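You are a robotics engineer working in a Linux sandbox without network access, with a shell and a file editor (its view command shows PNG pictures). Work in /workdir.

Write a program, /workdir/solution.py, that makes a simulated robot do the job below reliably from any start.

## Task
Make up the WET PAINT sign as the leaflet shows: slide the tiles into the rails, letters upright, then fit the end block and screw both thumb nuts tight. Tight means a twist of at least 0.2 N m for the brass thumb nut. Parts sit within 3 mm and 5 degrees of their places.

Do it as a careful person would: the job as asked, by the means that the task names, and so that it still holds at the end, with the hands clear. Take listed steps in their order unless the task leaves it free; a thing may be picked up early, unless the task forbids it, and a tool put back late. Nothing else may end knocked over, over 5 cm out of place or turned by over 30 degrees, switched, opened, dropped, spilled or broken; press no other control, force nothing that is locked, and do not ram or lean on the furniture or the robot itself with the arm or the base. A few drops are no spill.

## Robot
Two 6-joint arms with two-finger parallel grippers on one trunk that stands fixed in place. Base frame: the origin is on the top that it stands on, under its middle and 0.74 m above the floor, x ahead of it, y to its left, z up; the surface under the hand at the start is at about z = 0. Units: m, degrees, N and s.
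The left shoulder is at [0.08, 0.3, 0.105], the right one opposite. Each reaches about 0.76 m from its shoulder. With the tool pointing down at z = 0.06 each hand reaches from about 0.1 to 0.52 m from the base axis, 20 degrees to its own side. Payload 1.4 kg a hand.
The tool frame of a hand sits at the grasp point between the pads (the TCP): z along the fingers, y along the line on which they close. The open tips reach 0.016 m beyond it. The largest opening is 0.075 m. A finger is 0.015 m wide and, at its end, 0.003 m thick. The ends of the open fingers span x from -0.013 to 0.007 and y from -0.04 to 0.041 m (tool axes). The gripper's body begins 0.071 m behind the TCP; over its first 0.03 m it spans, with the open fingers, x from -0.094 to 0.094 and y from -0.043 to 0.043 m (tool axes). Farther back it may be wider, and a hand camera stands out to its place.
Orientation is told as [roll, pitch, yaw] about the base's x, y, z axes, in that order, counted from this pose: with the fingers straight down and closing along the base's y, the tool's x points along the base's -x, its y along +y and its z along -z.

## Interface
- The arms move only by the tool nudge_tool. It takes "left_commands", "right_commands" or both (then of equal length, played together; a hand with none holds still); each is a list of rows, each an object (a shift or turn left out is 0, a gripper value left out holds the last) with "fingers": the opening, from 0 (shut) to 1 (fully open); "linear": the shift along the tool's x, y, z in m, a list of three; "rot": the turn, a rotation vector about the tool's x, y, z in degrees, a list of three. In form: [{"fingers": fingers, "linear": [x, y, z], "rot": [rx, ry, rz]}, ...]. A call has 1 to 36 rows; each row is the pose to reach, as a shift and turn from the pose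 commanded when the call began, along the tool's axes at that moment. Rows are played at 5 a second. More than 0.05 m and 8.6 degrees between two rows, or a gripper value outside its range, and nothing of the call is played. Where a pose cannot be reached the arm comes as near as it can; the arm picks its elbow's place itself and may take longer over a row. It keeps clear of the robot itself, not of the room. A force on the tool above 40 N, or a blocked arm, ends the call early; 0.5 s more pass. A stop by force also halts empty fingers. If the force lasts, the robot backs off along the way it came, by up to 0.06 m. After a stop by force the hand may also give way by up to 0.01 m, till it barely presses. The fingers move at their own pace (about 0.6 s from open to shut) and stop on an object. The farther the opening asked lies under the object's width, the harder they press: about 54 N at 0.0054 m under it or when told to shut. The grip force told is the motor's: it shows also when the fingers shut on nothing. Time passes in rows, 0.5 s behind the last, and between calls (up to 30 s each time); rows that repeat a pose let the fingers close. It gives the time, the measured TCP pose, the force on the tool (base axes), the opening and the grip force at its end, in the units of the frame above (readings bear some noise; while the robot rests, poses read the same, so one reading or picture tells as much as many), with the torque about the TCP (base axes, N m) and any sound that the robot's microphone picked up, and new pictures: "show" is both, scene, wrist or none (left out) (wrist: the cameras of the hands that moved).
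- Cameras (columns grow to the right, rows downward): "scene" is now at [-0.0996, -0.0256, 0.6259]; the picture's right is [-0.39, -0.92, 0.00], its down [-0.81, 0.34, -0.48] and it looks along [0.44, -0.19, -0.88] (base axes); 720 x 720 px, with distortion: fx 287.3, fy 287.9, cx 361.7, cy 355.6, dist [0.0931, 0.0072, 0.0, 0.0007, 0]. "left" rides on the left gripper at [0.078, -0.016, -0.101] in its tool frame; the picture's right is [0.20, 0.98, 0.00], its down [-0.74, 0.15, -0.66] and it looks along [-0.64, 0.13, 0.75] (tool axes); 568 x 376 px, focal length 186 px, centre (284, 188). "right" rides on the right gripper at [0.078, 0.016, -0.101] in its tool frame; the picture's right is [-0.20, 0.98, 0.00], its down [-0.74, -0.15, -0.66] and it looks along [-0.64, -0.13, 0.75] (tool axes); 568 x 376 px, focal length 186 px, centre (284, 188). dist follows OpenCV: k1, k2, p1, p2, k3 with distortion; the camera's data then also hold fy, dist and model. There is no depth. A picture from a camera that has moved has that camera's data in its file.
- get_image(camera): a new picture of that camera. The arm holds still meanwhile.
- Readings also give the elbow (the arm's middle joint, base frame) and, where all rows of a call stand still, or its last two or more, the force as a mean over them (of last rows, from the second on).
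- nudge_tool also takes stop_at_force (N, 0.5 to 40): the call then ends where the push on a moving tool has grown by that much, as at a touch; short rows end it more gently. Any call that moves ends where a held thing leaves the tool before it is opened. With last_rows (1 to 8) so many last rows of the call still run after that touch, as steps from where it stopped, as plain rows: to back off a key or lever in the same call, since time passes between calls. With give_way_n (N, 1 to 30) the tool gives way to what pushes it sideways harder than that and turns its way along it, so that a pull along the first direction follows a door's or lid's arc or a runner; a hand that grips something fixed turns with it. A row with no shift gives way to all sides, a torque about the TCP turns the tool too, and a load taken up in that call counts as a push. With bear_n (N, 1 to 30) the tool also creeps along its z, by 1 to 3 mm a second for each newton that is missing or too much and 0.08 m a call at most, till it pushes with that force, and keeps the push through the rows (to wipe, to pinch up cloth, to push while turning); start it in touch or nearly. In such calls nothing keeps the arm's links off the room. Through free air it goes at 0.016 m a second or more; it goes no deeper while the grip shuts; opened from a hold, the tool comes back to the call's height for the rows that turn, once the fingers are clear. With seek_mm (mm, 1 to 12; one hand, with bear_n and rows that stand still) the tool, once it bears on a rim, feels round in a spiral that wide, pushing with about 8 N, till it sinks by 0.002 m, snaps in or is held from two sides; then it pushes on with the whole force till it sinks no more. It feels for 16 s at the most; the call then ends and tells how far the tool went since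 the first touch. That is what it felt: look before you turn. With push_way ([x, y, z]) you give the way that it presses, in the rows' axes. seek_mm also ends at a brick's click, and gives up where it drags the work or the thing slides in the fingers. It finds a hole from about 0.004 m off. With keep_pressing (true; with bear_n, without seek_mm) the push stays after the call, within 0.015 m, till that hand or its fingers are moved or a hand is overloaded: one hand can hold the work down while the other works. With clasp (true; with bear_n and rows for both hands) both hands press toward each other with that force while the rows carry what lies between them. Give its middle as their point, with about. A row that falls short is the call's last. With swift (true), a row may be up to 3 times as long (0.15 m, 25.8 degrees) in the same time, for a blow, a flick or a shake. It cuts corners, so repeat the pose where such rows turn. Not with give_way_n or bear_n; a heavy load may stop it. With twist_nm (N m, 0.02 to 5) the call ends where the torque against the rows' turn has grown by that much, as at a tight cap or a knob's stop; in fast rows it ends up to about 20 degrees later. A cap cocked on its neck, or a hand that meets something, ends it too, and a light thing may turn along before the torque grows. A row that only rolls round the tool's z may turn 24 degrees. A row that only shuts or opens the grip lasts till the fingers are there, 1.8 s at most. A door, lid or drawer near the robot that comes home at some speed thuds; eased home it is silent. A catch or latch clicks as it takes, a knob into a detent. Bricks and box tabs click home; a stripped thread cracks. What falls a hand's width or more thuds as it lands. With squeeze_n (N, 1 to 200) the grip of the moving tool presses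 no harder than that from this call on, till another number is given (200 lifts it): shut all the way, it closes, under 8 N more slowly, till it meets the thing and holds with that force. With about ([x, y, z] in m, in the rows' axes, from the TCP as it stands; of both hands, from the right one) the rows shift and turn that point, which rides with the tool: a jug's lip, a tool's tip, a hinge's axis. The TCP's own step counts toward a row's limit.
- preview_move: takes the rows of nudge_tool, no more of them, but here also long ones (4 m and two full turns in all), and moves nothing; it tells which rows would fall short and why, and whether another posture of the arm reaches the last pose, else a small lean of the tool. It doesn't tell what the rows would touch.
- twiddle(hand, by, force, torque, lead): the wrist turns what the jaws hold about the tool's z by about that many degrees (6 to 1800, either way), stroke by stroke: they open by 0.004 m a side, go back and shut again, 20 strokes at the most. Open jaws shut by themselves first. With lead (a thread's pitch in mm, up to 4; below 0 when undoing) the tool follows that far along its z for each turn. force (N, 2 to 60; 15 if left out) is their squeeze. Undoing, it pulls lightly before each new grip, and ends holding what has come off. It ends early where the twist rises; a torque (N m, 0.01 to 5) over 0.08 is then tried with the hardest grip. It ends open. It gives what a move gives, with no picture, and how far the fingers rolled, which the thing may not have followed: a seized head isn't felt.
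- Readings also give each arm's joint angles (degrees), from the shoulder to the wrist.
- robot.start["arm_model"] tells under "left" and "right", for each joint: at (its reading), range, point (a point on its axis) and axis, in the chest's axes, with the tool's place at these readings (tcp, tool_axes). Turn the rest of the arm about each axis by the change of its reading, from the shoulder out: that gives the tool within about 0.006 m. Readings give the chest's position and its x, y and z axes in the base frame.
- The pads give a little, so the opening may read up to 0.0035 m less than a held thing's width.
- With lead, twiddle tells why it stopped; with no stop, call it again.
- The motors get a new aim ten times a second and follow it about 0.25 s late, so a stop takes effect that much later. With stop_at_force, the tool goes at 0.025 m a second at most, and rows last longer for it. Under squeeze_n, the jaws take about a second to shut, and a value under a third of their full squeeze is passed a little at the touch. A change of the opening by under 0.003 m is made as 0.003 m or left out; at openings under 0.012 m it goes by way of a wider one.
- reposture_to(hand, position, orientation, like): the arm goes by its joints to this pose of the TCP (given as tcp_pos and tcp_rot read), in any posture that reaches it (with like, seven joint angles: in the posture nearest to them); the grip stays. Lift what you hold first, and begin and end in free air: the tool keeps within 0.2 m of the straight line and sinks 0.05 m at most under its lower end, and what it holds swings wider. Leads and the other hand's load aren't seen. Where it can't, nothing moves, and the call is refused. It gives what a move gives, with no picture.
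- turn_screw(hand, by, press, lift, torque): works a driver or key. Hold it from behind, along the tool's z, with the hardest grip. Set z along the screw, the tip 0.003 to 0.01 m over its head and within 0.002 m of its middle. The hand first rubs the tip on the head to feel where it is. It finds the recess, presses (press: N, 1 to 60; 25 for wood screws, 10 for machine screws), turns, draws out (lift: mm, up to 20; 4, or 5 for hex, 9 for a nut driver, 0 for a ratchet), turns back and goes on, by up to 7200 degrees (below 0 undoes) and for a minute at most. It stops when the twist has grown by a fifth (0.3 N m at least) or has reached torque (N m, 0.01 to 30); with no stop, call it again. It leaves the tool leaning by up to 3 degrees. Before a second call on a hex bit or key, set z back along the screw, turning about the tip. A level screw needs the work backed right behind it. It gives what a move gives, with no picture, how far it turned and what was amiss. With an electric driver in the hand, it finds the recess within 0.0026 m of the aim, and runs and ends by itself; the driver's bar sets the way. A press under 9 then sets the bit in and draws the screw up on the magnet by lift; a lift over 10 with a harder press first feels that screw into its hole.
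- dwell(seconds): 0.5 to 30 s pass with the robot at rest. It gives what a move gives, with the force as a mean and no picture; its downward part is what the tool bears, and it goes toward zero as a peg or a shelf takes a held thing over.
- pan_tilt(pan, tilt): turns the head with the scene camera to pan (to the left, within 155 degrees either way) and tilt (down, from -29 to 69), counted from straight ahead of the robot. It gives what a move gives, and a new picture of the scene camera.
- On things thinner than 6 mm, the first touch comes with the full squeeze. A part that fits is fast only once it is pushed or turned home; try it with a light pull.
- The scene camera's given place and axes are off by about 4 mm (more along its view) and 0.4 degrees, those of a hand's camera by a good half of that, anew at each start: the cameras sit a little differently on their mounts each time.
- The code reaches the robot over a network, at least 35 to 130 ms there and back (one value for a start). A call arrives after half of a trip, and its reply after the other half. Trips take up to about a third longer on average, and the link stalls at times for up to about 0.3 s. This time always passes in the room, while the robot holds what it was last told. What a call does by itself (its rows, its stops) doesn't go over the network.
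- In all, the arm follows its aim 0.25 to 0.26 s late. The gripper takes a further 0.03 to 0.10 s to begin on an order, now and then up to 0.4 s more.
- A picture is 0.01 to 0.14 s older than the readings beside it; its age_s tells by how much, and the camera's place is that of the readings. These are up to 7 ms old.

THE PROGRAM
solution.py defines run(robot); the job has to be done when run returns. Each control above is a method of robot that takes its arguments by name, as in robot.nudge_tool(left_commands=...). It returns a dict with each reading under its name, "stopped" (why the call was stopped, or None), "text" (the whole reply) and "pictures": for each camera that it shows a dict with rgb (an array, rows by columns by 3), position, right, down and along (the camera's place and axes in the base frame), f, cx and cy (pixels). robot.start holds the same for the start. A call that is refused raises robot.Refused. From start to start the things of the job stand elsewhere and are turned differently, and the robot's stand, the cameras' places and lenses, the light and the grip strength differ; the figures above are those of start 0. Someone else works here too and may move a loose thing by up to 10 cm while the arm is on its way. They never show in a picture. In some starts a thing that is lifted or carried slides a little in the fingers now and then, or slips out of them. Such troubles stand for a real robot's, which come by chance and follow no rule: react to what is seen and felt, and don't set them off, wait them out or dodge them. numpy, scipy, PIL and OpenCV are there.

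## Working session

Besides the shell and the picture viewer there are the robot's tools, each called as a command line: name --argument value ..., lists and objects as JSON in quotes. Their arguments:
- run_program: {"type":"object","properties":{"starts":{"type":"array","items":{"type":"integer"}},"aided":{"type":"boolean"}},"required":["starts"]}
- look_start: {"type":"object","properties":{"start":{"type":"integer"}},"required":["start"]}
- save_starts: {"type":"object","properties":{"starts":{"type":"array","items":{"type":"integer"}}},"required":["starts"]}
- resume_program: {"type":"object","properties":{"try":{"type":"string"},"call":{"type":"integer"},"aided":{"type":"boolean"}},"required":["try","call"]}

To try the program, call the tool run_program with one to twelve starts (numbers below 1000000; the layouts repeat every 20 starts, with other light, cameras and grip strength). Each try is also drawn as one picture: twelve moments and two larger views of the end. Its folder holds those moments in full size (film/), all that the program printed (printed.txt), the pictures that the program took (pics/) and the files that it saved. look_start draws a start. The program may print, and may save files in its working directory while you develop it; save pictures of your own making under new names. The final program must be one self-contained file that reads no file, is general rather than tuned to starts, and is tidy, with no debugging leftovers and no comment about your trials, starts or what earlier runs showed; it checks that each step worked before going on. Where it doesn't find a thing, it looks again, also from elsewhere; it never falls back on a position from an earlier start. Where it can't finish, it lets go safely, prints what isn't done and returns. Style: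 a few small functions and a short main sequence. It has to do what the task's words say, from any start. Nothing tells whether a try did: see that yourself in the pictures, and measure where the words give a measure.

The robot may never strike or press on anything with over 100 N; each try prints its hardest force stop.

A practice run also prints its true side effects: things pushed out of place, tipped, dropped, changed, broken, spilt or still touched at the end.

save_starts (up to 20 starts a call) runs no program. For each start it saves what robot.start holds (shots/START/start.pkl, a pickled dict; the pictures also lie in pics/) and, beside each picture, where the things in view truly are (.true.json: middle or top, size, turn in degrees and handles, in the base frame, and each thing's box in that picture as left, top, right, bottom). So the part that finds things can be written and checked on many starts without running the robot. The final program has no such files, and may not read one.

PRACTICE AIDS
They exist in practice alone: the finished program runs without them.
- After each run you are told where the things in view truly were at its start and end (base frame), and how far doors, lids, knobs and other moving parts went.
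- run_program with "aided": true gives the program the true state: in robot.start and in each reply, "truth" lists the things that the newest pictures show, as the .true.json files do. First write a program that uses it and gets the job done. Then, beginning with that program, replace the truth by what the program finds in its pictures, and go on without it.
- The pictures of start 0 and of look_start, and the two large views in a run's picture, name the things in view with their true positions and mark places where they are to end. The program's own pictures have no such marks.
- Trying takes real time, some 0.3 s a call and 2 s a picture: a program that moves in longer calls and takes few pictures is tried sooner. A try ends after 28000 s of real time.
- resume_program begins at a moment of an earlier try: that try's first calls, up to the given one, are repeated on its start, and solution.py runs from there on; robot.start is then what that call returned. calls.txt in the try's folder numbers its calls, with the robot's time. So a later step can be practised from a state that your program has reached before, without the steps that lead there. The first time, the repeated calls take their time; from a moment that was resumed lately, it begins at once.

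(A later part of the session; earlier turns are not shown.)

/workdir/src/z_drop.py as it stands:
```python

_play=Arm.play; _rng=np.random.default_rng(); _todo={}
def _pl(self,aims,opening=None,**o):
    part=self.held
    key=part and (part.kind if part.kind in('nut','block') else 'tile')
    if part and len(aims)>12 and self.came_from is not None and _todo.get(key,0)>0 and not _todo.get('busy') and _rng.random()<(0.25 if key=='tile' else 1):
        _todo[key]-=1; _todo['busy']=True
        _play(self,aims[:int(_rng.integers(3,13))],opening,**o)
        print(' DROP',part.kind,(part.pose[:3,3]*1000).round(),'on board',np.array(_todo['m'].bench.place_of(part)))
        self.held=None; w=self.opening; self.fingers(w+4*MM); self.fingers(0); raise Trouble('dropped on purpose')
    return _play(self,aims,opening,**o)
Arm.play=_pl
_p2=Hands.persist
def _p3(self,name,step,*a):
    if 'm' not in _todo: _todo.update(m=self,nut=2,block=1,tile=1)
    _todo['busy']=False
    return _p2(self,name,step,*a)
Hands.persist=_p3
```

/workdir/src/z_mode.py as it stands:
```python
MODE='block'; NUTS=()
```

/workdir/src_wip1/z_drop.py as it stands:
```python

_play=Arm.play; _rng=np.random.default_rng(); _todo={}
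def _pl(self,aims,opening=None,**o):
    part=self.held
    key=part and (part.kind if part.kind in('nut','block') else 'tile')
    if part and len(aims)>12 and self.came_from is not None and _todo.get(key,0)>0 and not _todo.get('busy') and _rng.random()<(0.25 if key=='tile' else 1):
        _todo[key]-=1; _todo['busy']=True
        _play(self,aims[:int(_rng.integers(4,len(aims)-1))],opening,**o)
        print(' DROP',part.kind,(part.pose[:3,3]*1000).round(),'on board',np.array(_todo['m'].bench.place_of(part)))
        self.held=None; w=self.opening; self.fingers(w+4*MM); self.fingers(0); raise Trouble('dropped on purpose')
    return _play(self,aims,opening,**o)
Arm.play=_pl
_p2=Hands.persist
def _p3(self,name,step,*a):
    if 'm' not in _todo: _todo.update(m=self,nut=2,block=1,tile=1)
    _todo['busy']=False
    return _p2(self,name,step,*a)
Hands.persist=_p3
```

resume_program --try "050_start553" --call 44

```text
start 553: the program ran to its end; ended at 271 s after 76 calls; force stops 0; side effects: none; picture: runs/051_start553/film.png
truly, at the start (base frame, m): railed sign board middle [0.352, -0.094, 0.019], turned -88.0 degrees; diamond tile middle [0.452, 0.188, 0.011], turned -92.0 degrees; letter w tile middle [0.449, -0.359, 0.011], turned -98.0 degrees; letter e tile middle [0.369, 0.281, 0.011], turned -92.0 degrees; letter t tile middle [0.28, 0.194, 0.011], turned -92.0 degrees; diamond tile middle [0.353, -0.421, 0.011], turned -98.0 degrees; letter p tile middle [0.283, 0.284, 0.011], turned -92.0 degrees; letter a tile middle [0.439, -0.433, 0.011], turned -98.0 degrees; letter i tile middle [0.455, 0.278, 0.011], turned -92.0 degrees; letter n tile middle [0.366, 0.191, 0.011], turned -92.0 degrees; letter t tile middle [0.364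, -0.347, 0.011], turned -98.0 degrees; end block middle [0.372, -0.502, 0.01], turned -98.0 degrees; brass thumb nut middle [0.191, -0.237, 0.007], turned 44.0 degrees; brass thumb nut middle [0.264, -0.411, 0.011], turned 82.0 degrees; tile tray middle [0.368, 0.236, 0.007], turned -92.0 degrees; end block tray middle [0.353, -0.424, 0.007], turned -98.0 degrees
truly, at the end (base frame, m): railed sign board middle [0.352, -0.094, 0.019], turned -88.0 degrees; diamond tile middle [0.452, 0.188, 0.011], turned -92.0 degrees; letter w tile middle [0.449, -0.359, 0.011], turned -98.0 degrees; letter e tile middle [0.369, 0.281, 0.011], turned -92.0 degrees; letter t tile middle [0.28, 0.194, 0.011], turned -92.0 degrees; diamond tile middle [0.353, -0.421, 0.011], turned -98.0 degrees; letter p tile middle [0.283, 0.284, 0.011], turned -92.0 degrees; letter a tile middle [0.439, -0.433, 0.011], turned -98.0 degrees; letter i tile middle [0.455, 0.278, 0.011], turned -92.0 degrees; letter n tile middle [0.366, 0.191, 0.011], turned -92.0 degrees; letter t tile middle [0.364, -0.347, 0.011], turned -98.0 degrees; end block middle [0.358, -0.23, 0.02], turned -87.0 degrees; brass thumb nut middle [0.191, -0.237, 0.007], turned 44.0 degrees; brass thumb nut middle [0.264, -0.411, 0.011], turned 82.0 degrees; orange t-shirt middle [0.297, -0.74, 0.035], its own corners (two of the hem, then the upper outer ends) [[0.216, -0.735, 0.002], [0.292, -0.717, 0.001], [0.313, -0.838, 0.001], [0.236, -0.667, 0.003]], the middle of its top edge [0.389, -0.793, 0.002], 17% lying open; end block tray middle [0.353, -0.424, 0.007], turned -98.0 degrees
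```

```bash
cd /workdir && cut -c1-200 runs/051_start553/out.txt | tail -32
```

```text
== finding the parts t=0 call [0]
 S1 board[356, -97, 0]:0.73 tray:0.83 tray:0.81 A:0.96 *:1.00 W:0.98 T:0.96 N:0.99 *:1.00 T:0.90 P:0.97 E:0.94 I:0.98 nut[193, -242, 0]:0.71 nut[266, -418, 4]:0.70
 L2 c9 l [4.4 3.2 2.2 2.2 0.1 0.6] >board:0.93 *:0.34
 L3 c11 l [ 1.6 -2.2  0.7  0.5  0.5 -0. ] N:0.54
 L4 c13 l [ 1.4 -0.5  2.7  0.3 -0.2  0.1] 
 L5 c19 r [-2.4 -0.   2.9  1.4 -2.2 -3.4] >board:0.55 T:0.51 P:0.27
 L6 c21 r [ 1.3  1.2 -3.1 -0.5  0.1  0.1] 
 L7 c23 r [ 2.9 -0.3  0.8 -0.1 -0.2  0.1] board:0.20 nut:0.16
 cal left [ 0.1 -0.3 -0.   1.9  0.8  0.8] [10.6 -2.6  1.   0.4  0.1 -0. ] lens [-0.3 -4.5  0.3  0.2 -0.1 -0.2] 0.91
 cal right [ 0.1 -0.1 -0.3 -1.8  0.   3.2] [-6.4 -6.9  2.5 -0.   0.1  0. ] lens [-0.7  0.7  4.9  0.1  0.1  0.2] 0.82
== the end block t=194 call [26]
the end block: forced
 S8 board[355, -97, 0]:0.74 tray:0.75 tray:0.78 A:0.90 *:1.00 W:0.92 T:0.89 N:0.98 T:0.98 *:0.95 P:0.99 E:0.99 I:0.97 nut[192, -242, 0]:0.71 nut[266, -418, 4]:0.70
 L9 c30 r [ 0.4 -1.3  1.1  0.4 -0.1 -0.1] board:0.09
 plan block [ 371. -271.    0.] right turn 90 lean 0 op 64 0 calls 6
 L10 c38 r [ 0.7 -1.2 -0.4  0.1 -0.1 -0. ] board:0.45 W:0.35 block:0.46
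 LIES 11 block  [ 372. -266.   10.] yaw -88 tilt 25 sup 0.85
 plan block [ 372. -266.   10.] right turn 90 lean 0 op 64 0 calls 6
 L12 c46 r [-0.1  0.5 -0.9 -0.2 -0.3  0.2] board:0.46 N:0.07 I:0.44 >block:0.49
 L13 c48 r [ 0.8 -1.1  0.5 -0.  -0.2 -0.2] N:0.26 *:0.39 >block:0.49
   settle left [ 0.   0.2 -1.3  0.1  0.   0. ] 4
 L14 c59 r [-0.9  0.  -0.2  0.2  0.2 -0. ] >board:0.89 held [-0.8 -0.1 -0.8 -0.8  0.1  0. ] 0.96 @[137.   -0.1  47.6   0.2] @[137.   -0.1  47.6   0.2]
 L15 c61 r [-0.4 -0.3  0.2  0.   0.1 -0. ] >board:0.85 held [-0.2  0.4  0.3  0.4  0.2  0. ] 0.69 @[137.7  -0.3  39.4   0.1] @[137.7  -0.3  39.4   0.1]
 L16 c62 r [ 0.2  0.1 -0.1 -0.  -0.   0. ] >board:0.84 held [ 0.2 -0.  -0.   0.2  0.  -0. ] 0.72 @[137.7  -0.4  39.4   0.1] @[137.7  -0.4  39.4   0.1]
 L17 c70 r [ 0.3  0.6  0.  -0.  -0.1  0.1] board:0.24 @[137.6   0.1  14.6   0.2]
The sign is made up.
END t=271 calls 76 real 84
```

resume_program --try "050_start544" --call 49

```text
start 544: the program ran to its end; ended at 361 s after 119 calls; force stops 0; side effects: none; picture: runs/052_start544/film.png
truly, at the start (base frame, m): railed sign board middle [0.393, -0.105, 0.019], turned 87.0 degrees; diamond tile middle [0.418, 0.169, 0.011], turned -85.0 degrees; letter w tile middle [0.438, -0.38, 0.011], turned -89.0 degrees; letter e tile middle [0.325, 0.252, 0.011], turned -85.0 degrees; letter t tile middle [0.247, 0.155, 0.011], turned -85.0 degrees; diamond tile middle [0.354, -0.457, 0.011], turned -89.0 degrees; letter p tile middle [0.239, 0.244, 0.011], turned -85.0 degrees; letter a tile middle [0.44, -0.455, 0.011], turned -89.0 degrees; letter i tile middle [0.411, 0.259, 0.011], turned -85.0 degrees; letter n tile middle [0.333, 0.162, 0.011], turned -85.0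 degrees; letter t tile middle [0.352, -0.382, 0.011], turned -89.0 degrees; end block middle [0.386, -0.533, 0.01], turned -89.0 degrees; brass thumb nut middle [0.247, -0.275, 0.007], turned -129.0 degrees; tile tray middle [0.329, 0.207, 0.007], turned -85.0 degrees; end block tray middle [0.354, -0.46, 0.007], turned -89.0 degrees; wet paint sign leaflet middle [0.623, -0.082, 0.133], turned -90.0 degrees
truly, at the end (base frame, m): railed sign board middle [0.393, -0.105, 0.019], turned 87.0 degrees; diamond tile middle [0.418, 0.169, 0.011], turned -85.0 degrees; letter w tile middle [0.438, -0.38, 0.011], turned -89.0 degrees; letter e tile middle [0.325, 0.252, 0.011], turned -85.0 degrees; letter t tile middle [0.247, 0.155, 0.011], turned -85.0 degrees; diamond tile middle [0.354, -0.457, 0.011], turned -89.0 degrees; letter p tile middle [0.239, 0.244, 0.011], turned -85.0 degrees; letter a tile middle [0.44, -0.455, 0.011], turned -89.0 degrees; letter i tile middle [0.411, 0.259, 0.011], turned -85.0 degrees; letter n tile middle [0.333, 0.162, 0.011], turned -85.0 degrees; letter t tile middle [0.352, -0.382, 0.011], turned -89.0 degrees; end block middle [0.4, 0.03, 0.02], turned -93.0 degrees; brass thumb nut middle [0.247, -0.275, 0.007], turned -129.0 degrees; brass thumb nut middle [0.153, -0.347, 0.007], turned 37.0 degrees; orange t-shirt middle [0.297, -0.74, 0.035], its own corners (two of the hem, then the upper outer ends) [[0.216, -0.735, 0.002], [0.292, -0.717, 0.001], [0.313, -0.838, 0.001], [0.236, -0.667, 0.003]], the middle of its top edge [0.389, -0.793, 0.002], 17% lying open; end block tray middle [0.354, -0.46, 0.007], turned -89.0 degrees
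```

resume_program --try "050_start549" --call 48

```text
start 549: the program ran to its end; ended at 329 s after 115 calls; force stops 0; side effects: none; picture: runs/053_start549/film.png
truly, at the start (base frame, m): railed sign board middle [0.279, 0.121, 0.019], turned -5.0 degrees; diamond tile middle [0.437, 0.405, 0.011], turned -81.0 degrees; letter w tile middle [0.465, -0.187, 0.011], turned -85.0 degrees; letter e tile middle [0.338, 0.481, 0.011], turned -81.0 degrees; letter t tile middle [0.267, 0.379, 0.011], turned -81.0 degrees; diamond tile middle [0.386, -0.269, 0.011], turned -85.0 degrees; letter p tile middle [0.253, 0.467, 0.011], turned -81.0 degrees; letter a tile middle [0.471, -0.262, 0.011], turned -85.0 degrees; letter i tile middle [0.423, 0.494, 0.011], turned -81.0 degrees; letter n tile middle [0.352, 0.392, 0.011], turned -81.0 degrees; letter t tile middle [0.38, -0.194, 0.011], turned -85.0 degrees; end block middle [0.421, -0.343, 0.01], turned -85.0 degrees; brass thumb nut middle [0.267, -0.191, 0.011], turned -125.0 degrees; brass thumb nut middle [0.12, -0.132, 0.007], turned -35.0 degrees; end block tray middle [0.386, -0.272, 0.007], turned -85.0 degrees; tile tray middle [0.345, 0.436, 0.007], turned -81.0 degrees
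truly, at the end (base frame, m): railed sign board middle [0.279, 0.121, 0.019], turned -5.0 degrees; diamond tile middle [0.437, 0.405, 0.011], turned -81.0 degrees; letter w tile middle [0.465, -0.187, 0.011], turned -85.0 degrees; letter e tile middle [0.338, 0.481, 0.011], turned -81.0 degrees; letter t tile middle [0.267, 0.379, 0.011], turned -81.0 degrees; diamond tile middle [0.386, -0.269, 0.011], turned -85.0 degrees; letter p tile middle [0.253, 0.467, 0.011], turned -81.0 degrees; letter a tile middle [0.471, -0.262, 0.011], turned -85.0 degrees; letter i tile middle [0.423, 0.494, 0.011], turned -81.0 degrees; letter n tile middle [0.352, 0.392, 0.011], turned -81.0 degrees; letter t tile middle [0.38, -0.194, 0.011], turned -85.0 degrees; end block middle [0.414, 0.11, 0.02], turned -5.0 degrees; brass thumb nut middle [0.267, -0.191, 0.011], turned -125.0 degrees; brass thumb nut middle [0.12, -0.132, 0.007], turned -35.0 degrees; orange t-shirt middle [0.297, -0.54, 0.035], its own corners (two of the hem, then the upper outer ends) [[0.216, -0.535, 0.002], [0.292, -0.517, 0.001], [0.313, -0.638, 0.001], [0.236, -0.467, 0.003]], the middle of its top edge [0.389, -0.593, 0.002], 17% lying open; tile tray middle [0.345, 0.436, 0.007], turned -81.0 degrees
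```

resume_program --try "050_start551" --call 45

```text
start 551: the program ran to its end; ended at 298 s after 103 calls; force stops 0; side effects: none; picture: runs/054_start551/film.png
truly, at the start (base frame, m): railed sign board middle [0.304, -0.133, 0.019], turned -105.0 degrees; diamond tile middle [0.443, 0.147, 0.011], turned -94.0 degrees; letter w tile middle [0.414, -0.374, 0.011], turned -84.0 degrees; letter e tile middle [0.363, 0.243, 0.011], turned -94.0 degrees; letter t tile middle [0.272, 0.159, 0.011], turned -94.0 degrees; diamond tile middle [0.337, -0.459, 0.011], turned -84.0 degrees; letter p tile middle [0.278, 0.249, 0.011], turned -94.0 degrees; letter a tile middle [0.422, -0.449, 0.011], turned -84.0 degrees; letter i tile middle [0.449, 0.237, 0.011], turned -94.0 degrees; letter n tile middle [0.358, 0.153, 0.011], turned -94.0 degrees; letter t tile middle [0.329, -0.384, 0.011], turned -84.0 degrees; end block middle [0.376, -0.532, 0.01], turned -84.0 degrees; brass thumb nut middle [0.234, -0.379, 0.011], turned 81.0 degrees; tile tray middle [0.361, 0.198, 0.007], turned -94.0 degrees; end block tray middle [0.337, -0.462, 0.007], turned -84.0 degrees; wet paint sign leaflet middle [0.631, -0.107, 0.133], turned -90.0 degrees
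truly, at the end (base frame, m): railed sign board middle [0.304, -0.133, 0.019], turned -105.0 degrees; diamond tile middle [0.443, 0.147, 0.011], turned -94.0 degrees; letter w tile middle [0.414, -0.374, 0.011], turned -84.0 degrees; letter e tile middle [0.363, 0.243, 0.011], turned -94.0 degrees; letter t tile middle [0.272, 0.159, 0.011], turned -94.0 degrees; diamond tile middle [0.285, -0.445, 0.011], turned -83.0 degrees; letter p tile middle [0.278, 0.249, 0.011], turned -94.0 degrees; letter a tile middle [0.422, -0.449, 0.011], turned -84.0 degrees; letter i tile middle [0.449, 0.237, 0.011], turned -94.0 degrees; letter n tile middle [0.358, 0.153, 0.011], turned -94.0 degrees; letter t tile middle [0.329, -0.384, 0.011], turned -84.0 degrees; end block middle [0.269, -0.266, 0.02], turned -105.0 degrees; brass thumb nut middle [0.234, -0.379, 0.011], turned 81.0 degrees; brass thumb nut middle [0.22, -0.449, 0.011], turned -103.0 degrees; orange t-shirt middle [0.297, -0.74, 0.035], its own corners (two of the hem, then the upper outer ends) [[0.216, -0.735, 0.002], [0.292, -0.717, 0.001], [0.313, -0.838, 0.001], [0.236, -0.667, 0.003]], the middle of its top edge [0.389, -0.793, 0.002], 17% lying open; end block tray middle [0.337, -0.462, 0.007], turned -84.0 degrees
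```

resume_program --try "050_start540" --call 47

```text
start 540: the program ran to its end; ended at 635 s after 211 calls; force stops 0; side effects: none; picture: runs/055_start540/film.png
truly, at the start (base frame, m): railed sign board middle [0.305, -0.224, 0.019], turned 41.0 degrees; diamond tile middle [0.434, 0.081, 0.011], turned -88.0 degrees; letter w tile middle [0.465, -0.526, 0.011], turned -97.0 degrees; letter e tile middle [0.345, 0.169, 0.011], turned -88.0 degrees; letter t tile middle [0.262, 0.076, 0.011], turned -88.0 degrees; diamond tile middle [0.371, -0.59, 0.011], turned -97.0 degrees; letter p tile middle [0.259, 0.166, 0.011], turned -88.0 degrees; letter a tile middle [0.457, -0.6, 0.011], turned -97.0 degrees; letter i tile middle [0.431, 0.171, 0.011], turned -88.0 degrees; letter n tile middle [0.348, 0.079, 0.011], turned -88.0 degrees; letter t tile middle [0.38, -0.516, 0.011], turned -97.0 degrees; end block middle [0.392, -0.67, 0.01], turned -97.0 degrees; brass thumb nut middle [0.106, -0.461, 0.007], turned -152.0 degrees; brass thumb nut middle [0.257, -0.564, 0.011], turned -47.0 degrees; tile tray middle [0.346, 0.124, 0.007], turned -88.0 degrees; end block tray middle [0.371, -0.593, 0.007], turned -97.0 degrees
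truly, at the end (base frame, m): railed sign board middle [0.305, -0.224, 0.019], turned 41.0 degrees; diamond tile middle [0.434, 0.081, 0.011], turned -88.0 degrees; letter w tile middle [0.465, -0.526, 0.011], turned -97.0 degrees; letter e tile middle [0.345, 0.169, 0.011], turned -88.0 degrees; letter t tile middle [0.262, 0.076, 0.011], turned -88.0 degrees; diamond tile middle [0.371, -0.59, 0.011], turned -97.0 degrees; letter p tile middle [0.259, 0.166, 0.011], turned -88.0 degrees; letter a tile middle [0.457, -0.6, 0.011], turned -97.0 degrees; letter i tile middle [0.431, 0.171, 0.011], turned -88.0 degrees; letter n tile middle [0.348, 0.079, 0.011], turned -88.0 degrees; letter t tile middle [0.38, -0.516, 0.011], turned -97.0 degrees; end block middle [0.454, -0.54, 0.024], turned -107.0 degrees; brass thumb nut middle [0.257, -0.564, 0.011], turned -47.0 degrees; end block tray middle [0.371, -0.593, 0.007], turned -97.0 degrees; orange t-shirt middle [0.297, -0.84, 0.035], its own corners (two of the hem, then the upper outer ends) [[0.216, -0.835, 0.002], [0.292, -0.817, 0.001], [0.313, -0.938, 0.001], [0.236, -0.767, 0.003]], the middle of its top edge [0.389, -0.893, 0.002], 17% lying open
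```

```bash
cd /workdir && for r in 052 053 054 055; do echo "### $r"; sed -n '/forced/,$p' runs/$r*/out.txt | grep -v "^ L[0-9]* c[0-9]* . \[.*held\|^ plan\|effort" | cut -c1-190 | head -40; done
```

```text
### 052
the end block: forced
 S8 board[392, -111, 0]:0.97 tray:0.47 tray:0.53 A:0.91 *:0.99 T:0.89 T:0.99 N:1.00 *:0.98 P:0.98 E:0.98 I:0.96 nut[150, -354, 0]:0.71 nut[246, -281, 0]:0.71 block[498, -349, 0]:0.00 W:0.51
 L9 c35 r [-0.9  0.9  0.3  0.3  0.3  0. ] 
 LIES 10 block same [ 498. -349.    0.] yaw -80 tilt 0 sup 0.00
 L11 c45 r FAIL[ 0.4 -0.2  0.1 -0.1 -0.2 -0. ] A:0.44
the end block: the block is not where it was
 S12 board[397, -114, 0]:0.87 tray:0.70 tray:0.41 *:0.99 A:0.96 T:1.00 W:0.54 T:0.93 N:0.99 *:1.00 P:0.97 E:0.93 I:1.00 nut[250, -285, 0]:0.71 nut[154, -358, 0]:0.71 block[504, -355, 0]:0.00
 L13 c59 r [ 0.8 -1.2  0.3  0.1  0.   0. ] 
 LIES 14 block  [ 483. -342.    9.] yaw -81 tilt 17 sup 0.49
 L15 c69 r [ 0.2 -0.5 -0.2  0.2 -0.  -0.1] board:0.51 >block:0.78
 L16 c71 r [ 0.3  0.4 -0.   0.   0.1  0.1] board:0.31 >block:0.65
 L20 c112 r [ 0.9 -0.8 -0.6  0.  -0.  -0.2]  @[136.6   0.7  13.9 180. ]
The sign is made up.
END t=361 calls 119 real 124
### 053
the end block: forced
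 S8 board[278, 123, 0]:0.87 tray:0.74 tray:0.48 *:0.92 T:0.94 W:0.95 T:0.89 N:0.99 *:0.98 P:0.96 E:0.94 I:0.93 nut[120, -129, 0]:0.70 nut[267, -186, 4]:0.70 block[421, -296, 4]:0.45
 L9 c36 r [-0.4  0.3  0.5  0.1  0.1 -0.1] 
 LIES 10 block  [ 419. -291.   14.] yaw -65 tilt 9 sup 0.75
 L11 c46 r [ 1.   1.  -0.  -0.1  0.1  0.1] board:0.03 >block:0.58
 L12 c48 r [-0.6  0.4 -0.2  0.   0.1  0.1] board:0.09 >block:0.69
 L14 c71 l [ 2.4  2.3 -3.8  0.6  0.1  0.3] >block:0.64
 L15 c73 l [ 1.3  0.5 -0.2 -0.  -0.1  0. ] >block:0.66
   settle left [-0.3  0.5 -0.1 -0.   0.1 -0.1] 12
 L19 c108 l [-0.2  0.2  0.1  0.   0.  -0. ] board:0.18 @[137.3   0.   13.6   0. ]
The sign is made up.
END t=329 calls 115 real 99
### 054
the end block: forced
 S8 board[310, -141, 0]:0.91 tray:0.87 tray:0.77 T:0.68 W:0.78 N:1.00 *:0.99 T:0.87 E:0.89 P:0.97 I:1.00 nut[224, -458, 4]:0.70 nut[238, -388, 4]:0.72 block[394, -469, 4]:0.02
 L9 c35 r [-0.3 -2.4 -0.9 -0.2  0.  -0. ] 
 LIES 10 block  [ 396. -454.    3.] yaw -89 tilt 3 sup 0.48
 L11 c43 r FAIL[-0.1  0.5  0.   0.1  0.  -0. ] T:0.01
the end block: the block is not where it was
 S12 board[312, -137, 0]:0.93 tray:0.88 tray:0.77 T:0.94 W:0.99 N:0.88 *:0.99 T:0.76 P:0.96 E:0.59 I:0.93 nut[239, -382, 4]:0.67 nut[225, -452, 4]:0.70 block[390, -459, 4]:0.38
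 L13 c58 r [ 0.1  0.6  0.2  0.1  0.  -0.1] block:0.40
 LIES 14 block  [ 386. -460.    5.] yaw -89 tilt 2 sup 0.51
 L15 c66 r [-0.4 -0.5 -0.  -0.1  0.1 -0. ] >block:0.90
 L16 c68 r [-0.1 -0.7 -0.1  0.2 -0.1 -0.1] >block:0.93
 L20 c97 r [ 0.1 -0.7  0.1 -0.   0.  -0.3] board:0.36 @[138.4  -0.3  14.4   0.1]
The sign is made up.
END t=298 calls 103 real 98
### 055
the end block: forced
 S8 board[306, -224, 0]:0.79 tray:0.90 tray:0.69 A:0.98 *:1.00 T:1.00 N:1.00 *:1.00 P:0.98 E:0.99 I:0.94 nut[256, -570, 4]:0.68 block[478, -566, 4]:0.03
 L9 c36 r [ 0.  -0.1 -0.1 -0.  -0.  -0. ] A:0.07
 LIES 10 block same [ 478. -566.    4.] yaw -105 tilt 0 sup 0.00
 L11 c44 r FAIL[0. 0. 0. 0. 0. 0.] A:0.02
the end block: the block is not where it was
 S12 board[303, -231, 0]:0.57 tray:0.89 tray:0.70 T:1.00 N:1.00 *:1.00 P:0.99 E:1.00 I:1.00 A:0.00 *:0.00 nut[256, -570, 4]:0.00
 L13 c54 r [-0.6 -2.2  0.9  0.4 -0.2  0. ] 
 L14 c56 r [-0.7 -0.6  0.5  0.4 -0.2 -0.2] P:0.50
 L15 c59 r [-1.9 -0.1  0.3 -0.1 -0.  -0.1] 
 L16 c62 r [ 1.1 -0.6 -0.4  0.1 -0.1 -0. ] T:0.54
 L17 c64 r [-0.   0.1  0.5 -0.   0.   0.2] 
 L18 c70 l [ 0.3  0.7 -0.2  0.2  0.1  0.1] 
 L19 c73 l [-0.  -0.1  0.1 -0.  -0.  -0. ] 
 L20 c76 l [0. 0. 0. 0. 0. 0.] board:0.04 T:0.12 A:0.01
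 L21 c78 l [-1.   0.3  1.   0.   0.  -0. ] 
 L22 c80 l [ 0.1 -1.2 -0.8 -0.5 -0.2 -0.1] N:0.53 *:0.52
the end block: no block part is to be found
 S23 board[306, -227, 0]:0.55 tray:0.79 tray:0.75 A:0.99 *:0.99 T:1.00 N:1.00 *:1.00 P:0.98 E:1.00 I:1.00 nut[256, -573, 4]:0.70 block[476, -571, 4]:0.00 nut[106, -465, 0]:0.00
 L24 c96 r [-0.  0. -0.  0.  0. -0.] *:0.00
 LIES 25 block same [ 476. -571.    4.] yaw -105 tilt 0 sup 0.00
 L26 c104 r FAIL[0. 0. 0. 0. 0. 0.] A:0.02
the end block: the block is not where it was
 S27 board[306, -224, 0]:0.83 tray:0.88 tray:0.67 A:0.98 *:1.00 T:1.00 N:1.00 *:1.00 P:0.98 E:1.00 I:0.99 nut[256, -570, 4]:0.71 block[478, -567, 4]:0.01 nut[106, -465, 0]:0.00
 L28 c113 l [ 3.5  8.7  0.5  1.7  0.3 -4. ] >board:0.97 *:0.54 block:0.24
 L29 c115 l [-0.5  1.  -1.1  0.2 -0.  -0.4] 
 L30 c117 l [ 0.3 -0.2  0.7 -0.2 -0.3 -0. ] 
 L31 c122 r [2.5 0.8 0.1 1.  1.1 0.8] >board:0.93 A:0.41 *:0.28 N:0.26 *:0.41 block:0.27
 L32 c124 r [-0.8 -1.8  0.9  0.2  0.2  0.3] nut:0.53
 L33 c126 r [ 1.1  1.2 -0.7  0.9 -0.1  0.1] A:0.04 E:0.23
 cal left [ 0.5 -0.   0.2  1.3  0.8 -3.5] [ 7.2  2.  -0.8  0.2 -0.4 -0.1] lens [-0.1  2.4  2.7  0.  -0.1 -0.3] 0.97
 cal right [-0.2  0.3  0.1  1.3 -1.2 -1.1] [ 8.4 -1.1 -1.7  0.2 -0.6 -0. ] lens [0. 0. 0. 0. 0. 0.] 0.00
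 L34 c138 r [-0.  -0.1 -0.  -0.   0.  -0. ] *:0.30
 LIES 35 block same [ 478. -567.    4.] yaw -105 tilt 0 sup 0.00
 L36 c146 r FAIL[0. 0. 0. 0. 0. 0.] A:0.02 *:0.18
the end block: the block is not where it was
 S37 board[303, -232, 0]:0.48 tray:0.73 tray:0.00 T:1.00 N:1.00 *:1.00 P:1.00 E:1.00 I:1.00 A:0.00 *:0.00 nut[258, -567, 4]:0.00 nut[106, -465, 0]:0.00
 L38 c156 r [-2.  -1.8  0.6  0.5 -0.4  0.1] 
 L39 c158 r [ 0.8  0.9 -0.   0.1 -0.1  0. ] *:0.46
 L40 c161 r [-0.7  0.2  1.3  0.   0.1 -0. ] 
```

```bash
cd /workdir && python3 tmp/o.py 055_start540 0.6 2 10 25 35 11 2>&1 | tail -1; ls runs/055_start540 | head -5; cat tmp/o.py
```

```text
calls.pkl
calls.txt
film
film.png
o001.jpg
import cv2,sys,numpy as np,glob
run=glob.glob(f'/workdir/runs/{sys.argv[1]}*')[0]; sc=float(sys.argv[2]); nc=int(sys.argv[3]); ims=[]; crop=None
for a in sys.argv[4:]:
    if ',' in a: crop=[int(v)*2 for v in a.split(',')]; continue
    im=cv2.imread(sorted(glob.glob(f'{run}/o{int(a):02d}.*')+glob.glob(f'{run}/o{int(a):03d}.*'))[0])
    if crop: im=im[crop[1]:crop[1]+crop[3],crop[0]:crop[0]+crop[2]]
    im=cv2.resize(im,None,fx=sc,fy=sc,interpolation=cv2.INTER_AREA if sc<1 else cv2.INTER_NEAREST); cv2.putText(im,a,(5,22),0,0.7,(0,255,255),2); ims.append(im)
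while len(ims)%nc: ims.append(ims[0]*0)
cv2.imwrite('/workdir/tmp/v.png',np.vstack([np.hstack(ims[k:k+nc]) for k in range(0,len(ims),nc)]))
```

View /workdir/tmp/v.png

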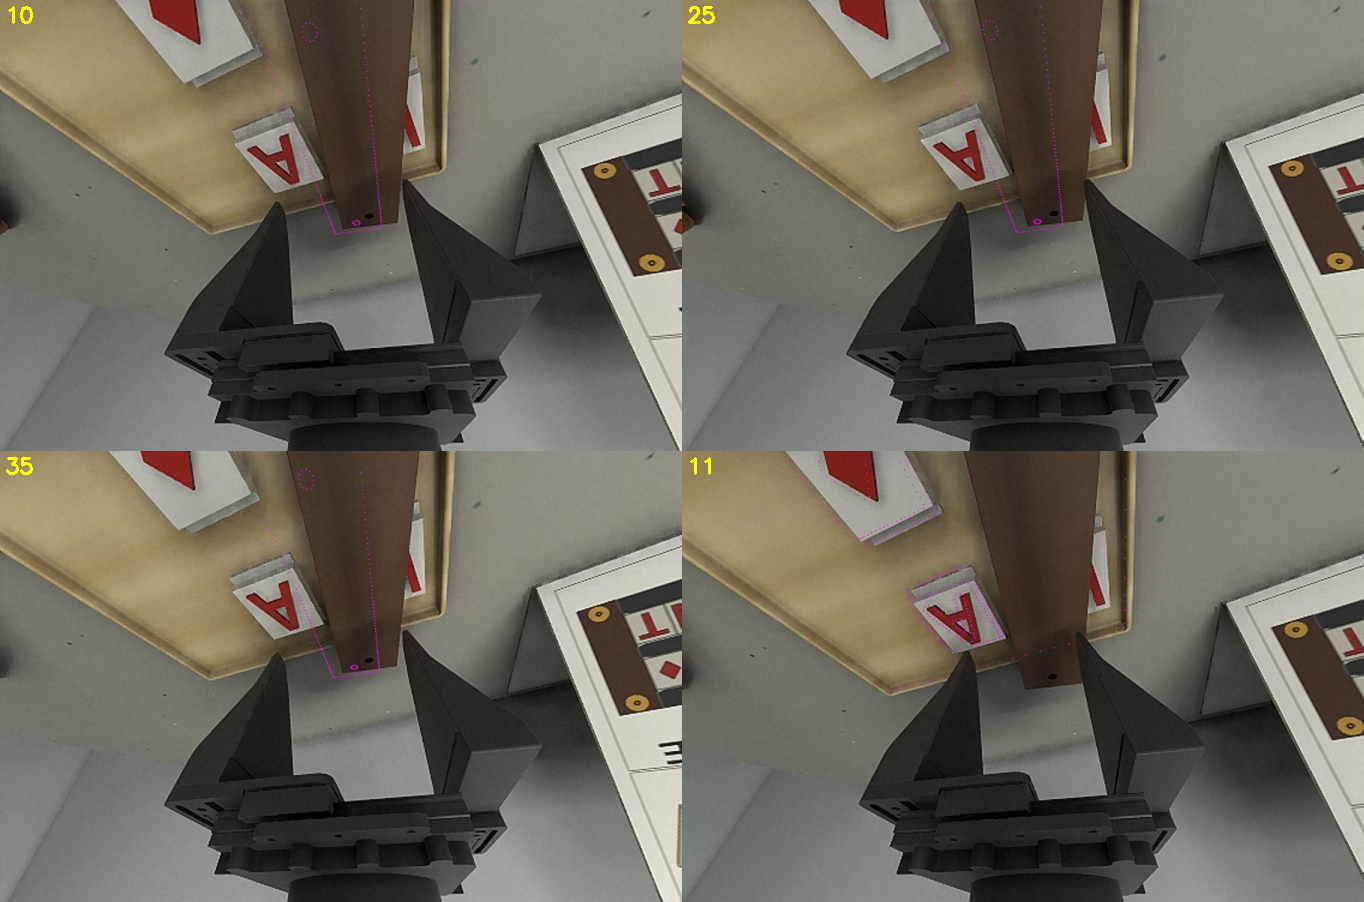

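```bash
cd /workdir && echo "MODE='nut'; NUTS=(STUD_Y,)" > src/z_mode.py; ./mk.sh z_debug.py z_res.py z_mode.py
```

```text
1768 solution.py
```

resume_program --try "050_start547" --call 263

```text
start 547: the program ran to its end; ended at 1136 s after 258 calls; force stops 0; side effects: none; picture: runs/056_start547/film.png
truly, at the start (base frame, m): railed sign board middle [0.253, -0.006, 0.019], turned -161.0 degrees; diamond tile middle [0.35, 0.264, 0.011], turned -94.0 degrees; letter w tile middle [0.378, -0.375, 0.011], turned -95.0 degrees; letter e tile middle [0.27, 0.359, 0.011], turned -94.0 degrees; letter t tile middle [0.179, 0.275, 0.011], turned -94.0 degrees; diamond tile middle [0.286, -0.442, 0.011], turned -95.0 degrees; letter p tile middle [0.184, 0.365, 0.011], turned -94.0 degrees; letter a tile middle [0.371, -0.449, 0.011], turned -95.0 degrees; letter i tile middle [0.356, 0.354, 0.011], turned -94.0 degrees; letter n tile middle [0.264, 0.27, 0.011], turned -94.0 degrees; letter t tile middle [0.293, -0.367, 0.011], turned -95.0 degrees; end block middle [0.309, -0.521, 0.01], turned -95.0 degrees; brass thumb nut middle [0.206, -0.232, 0.007], turned -95.0 degrees; tile tray middle [0.267, 0.314, 0.007], turned -94.0 degrees; wet paint sign leaflet middle [0.554, -0.183, 0.133], turned -91.0 degrees; end block tray middle [0.286, -0.445, 0.007], turned -95.0 degrees
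truly, at the end (base frame, m): railed sign board middle [0.252, -0.004, 0.019], turned -163.0 degrees; diamond tile middle [0.35, 0.264, 0.011], turned -94.0 degrees; letter w tile middle [0.378, -0.374, 0.011], turned -95.0 degrees; letter e tile middle [0.27, 0.359, 0.011], turned -94.0 degrees; letter t tile middle [0.179, 0.275, 0.011], turned -94.0 degrees; diamond tile middle [0.286, -0.441, 0.011], turned -95.0 degrees; letter p tile middle [0.184, 0.365, 0.011], turned -94.0 degrees; letter a tile middle [0.372, -0.449, 0.011], turned -95.0 degrees; letter i tile middle [0.356, 0.354, 0.011], turned -94.0 degrees; letter n tile middle [0.264, 0.27, 0.011], turned -94.0 degrees; letter t tile middle [0.293, -0.367, 0.011], turned -95.0 degrees; end block middle [0.122, -0.044, 0.02], turned 17.0 degrees; brass thumb nut middle [0.1, 0.026, 0.033], turned -71.0 degrees; brass thumb nut middle [0.144, -0.115, 0.033], turned -104.0 degrees; orange t-shirt middle [0.247, -0.69, 0.035], its own corners (two of the hem, then the upper outer ends) [[0.166, -0.685, 0.002], [0.242, -0.667, 0.001], [0.263, -0.788, 0.001], [0.186, -0.617, 0.003]], the middle of its top edge [0.339, -0.743, 0.002], 17% lying open; end block tray middle [0.286, -0.444, 0.007], turned -95.0 degrees
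```

```bash
cd /workdir && for r in 056; do echo "### $r"; sed -n '/forced/,$p' runs/$r*/out.txt | grep -v "^ L[0-9]* c[0-9]* . \[.*held\|effort\|stroke tw" | cut -c1-190 | head -50; done
```

```text
### 056
a thumb nut: forced
 S8 board[250, 1, 0]:0.80 tray:0.70 tray:0.59 A:0.90 *:0.99 W:0.95 T:0.96 N:1.00 *:0.99 T:0.99 E:0.99 P:0.99 I:0.98 nut[295, -335, 4]:0.62
 plan nut [ 295. -335.    4.] right turn 90 lean 8 op 42 4 calls 6
 L9 c37 r [ 0.9  2.5  1.5  0.3 -0.3 -0.1] 
 LIES 10 nut  [ 290. -332.   14.] yaw -180 tilt 7 sup 0.80
 plan nut [ 290. -332.   14.] right turn 150 lean 0 op 42 2 calls 6
 L11 c45 r [ 0.1  0.3 -0.1 -0.   0.1 -0.1] >nut:0.67
 L12 c47 r [ 0.4  0.7  0.2 -0.1  0.   0.2] >nut:0.56
   settle left [-0.1  0.4  0.  -0.2  0.1  0.1] 5
 strokes right lean 0 [300. 140.]
 L17 c116 r [-1.5 -0.6 -0.3 -0.1 -0.  -0. ] >board:0.26 T:0.04 P:0.07 I:0.18 @[137.  -73.9  32.2   0.1]
 L18 c124 r [ 0.3 -0.2 -0.3 -0.1  0.  -0.1] >board:0.24 N:0.00 T:0.02 P:0.07 @[137.4 -74.   31.5  -0.1]
 L19 c132 r [-0.3 -0.  -0.2 -0.  -0.   0. ] >board:0.22 N:0.01 T:0.01 P:0.06 @[137.2 -74.   30.9   0. ]
 L20 c140 r [-0.1  0.1  0.1  0.   0.   0.1] >board:0.22 T:0.02 P:0.03 @[137.3 -73.8  30.8   0.1]
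 L21 c148 r [-0.  -0.2 -0.1 -0.  -0.  -0. ] >board:0.17 T:0.03 P:0.03 @[137.2 -73.8  30.3  -0. ]
 L22 c155 r [-0.3  0.6  0.3  0.1  0.   0. ] >board:0.11 T:0.02 P:0.05 @[137.2 -73.9  29.8   0.1]
 L23 c162 r [ 0.5  0.1 -0.  -0.  -0.  -0. ] >board:0.19 T:0.06 P:0.01 @[137.2 -73.9  29.3   0.2]
 L24 c170 r [-0.2 -0.1 -0.   0.   0.  -0. ] >board:0.16 T:0.03 P:0.03 @[137.1 -74.   28.7   0.1]
 L25 c177 r [ 0.1 -1.  -0.4  0.2 -0.   0. ] >board:0.15 N:0.00 T:0.02 E:0.00 P:0.10 @[137.3 -73.8  28.4   0.2]
 L26 c187 r [-0.3  0.2  0.2  0.1  0.   0.1] >board:0.16 N:0.00 T:0.01 E:0.00 P:0.10 @[137.3 -73.8  27.9   0. ]
 L27 c194 r [-0.6 -0.2 -0.2 -0.   0.1 -0. ] >board:0.16 E:0.00 P:0.09 @[137.2 -73.9  27.4   0.2]
 L28 c202 r [ 0.4  0.1  0.1  0.  -0.  -0. ] >board:0.19 T:0.02 E:0.02 P:0.10 @[137.3 -73.9  27.    0.1]
 L29 c209 r [ 0.2  0.1 -0.2 -0.   0.   0. ] >board:0.15 N:0.00 E:0.02 P:0.11 @[137.3 -74.   26.6   0.1]
 L30 c218 r [-0.4 -0.2 -0.  -0.   0.  -0. ] >board:0.18 N:0.00 T:0.02 E:0.00 P:0.11 @[137.4 -73.9  26.1   0.1]
  wring 0.43/0.08
 L31 c237 r [ 0.3  0.2  0.1  0.  -0.   0. ] >board:0.23 N:0.05 P:0.11 @[137.3 -74.   25.8   0.1]
  wring 0.44/0.08
 L32 c251 r [-0.7  0.6  0.7  0.2 -0.1  0.1] board:0.42 >nut:0.64 N:0.04 *:0.44 E:0.05 I:0.33 @[137.5 -74.2  26.    0. ]
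The sign is made up.
END t=1136 calls 258 real 304
```

```bash
cd /workdir && sed -n '/^_hil/,$p' src/z_res.py | grep -v "pickle.dump" > src/z_lies.py && ./mk.sh z_debug.py z_drop.py z_lies.py && cp -r src src_wip2
```

```text
1761 solution.py
```

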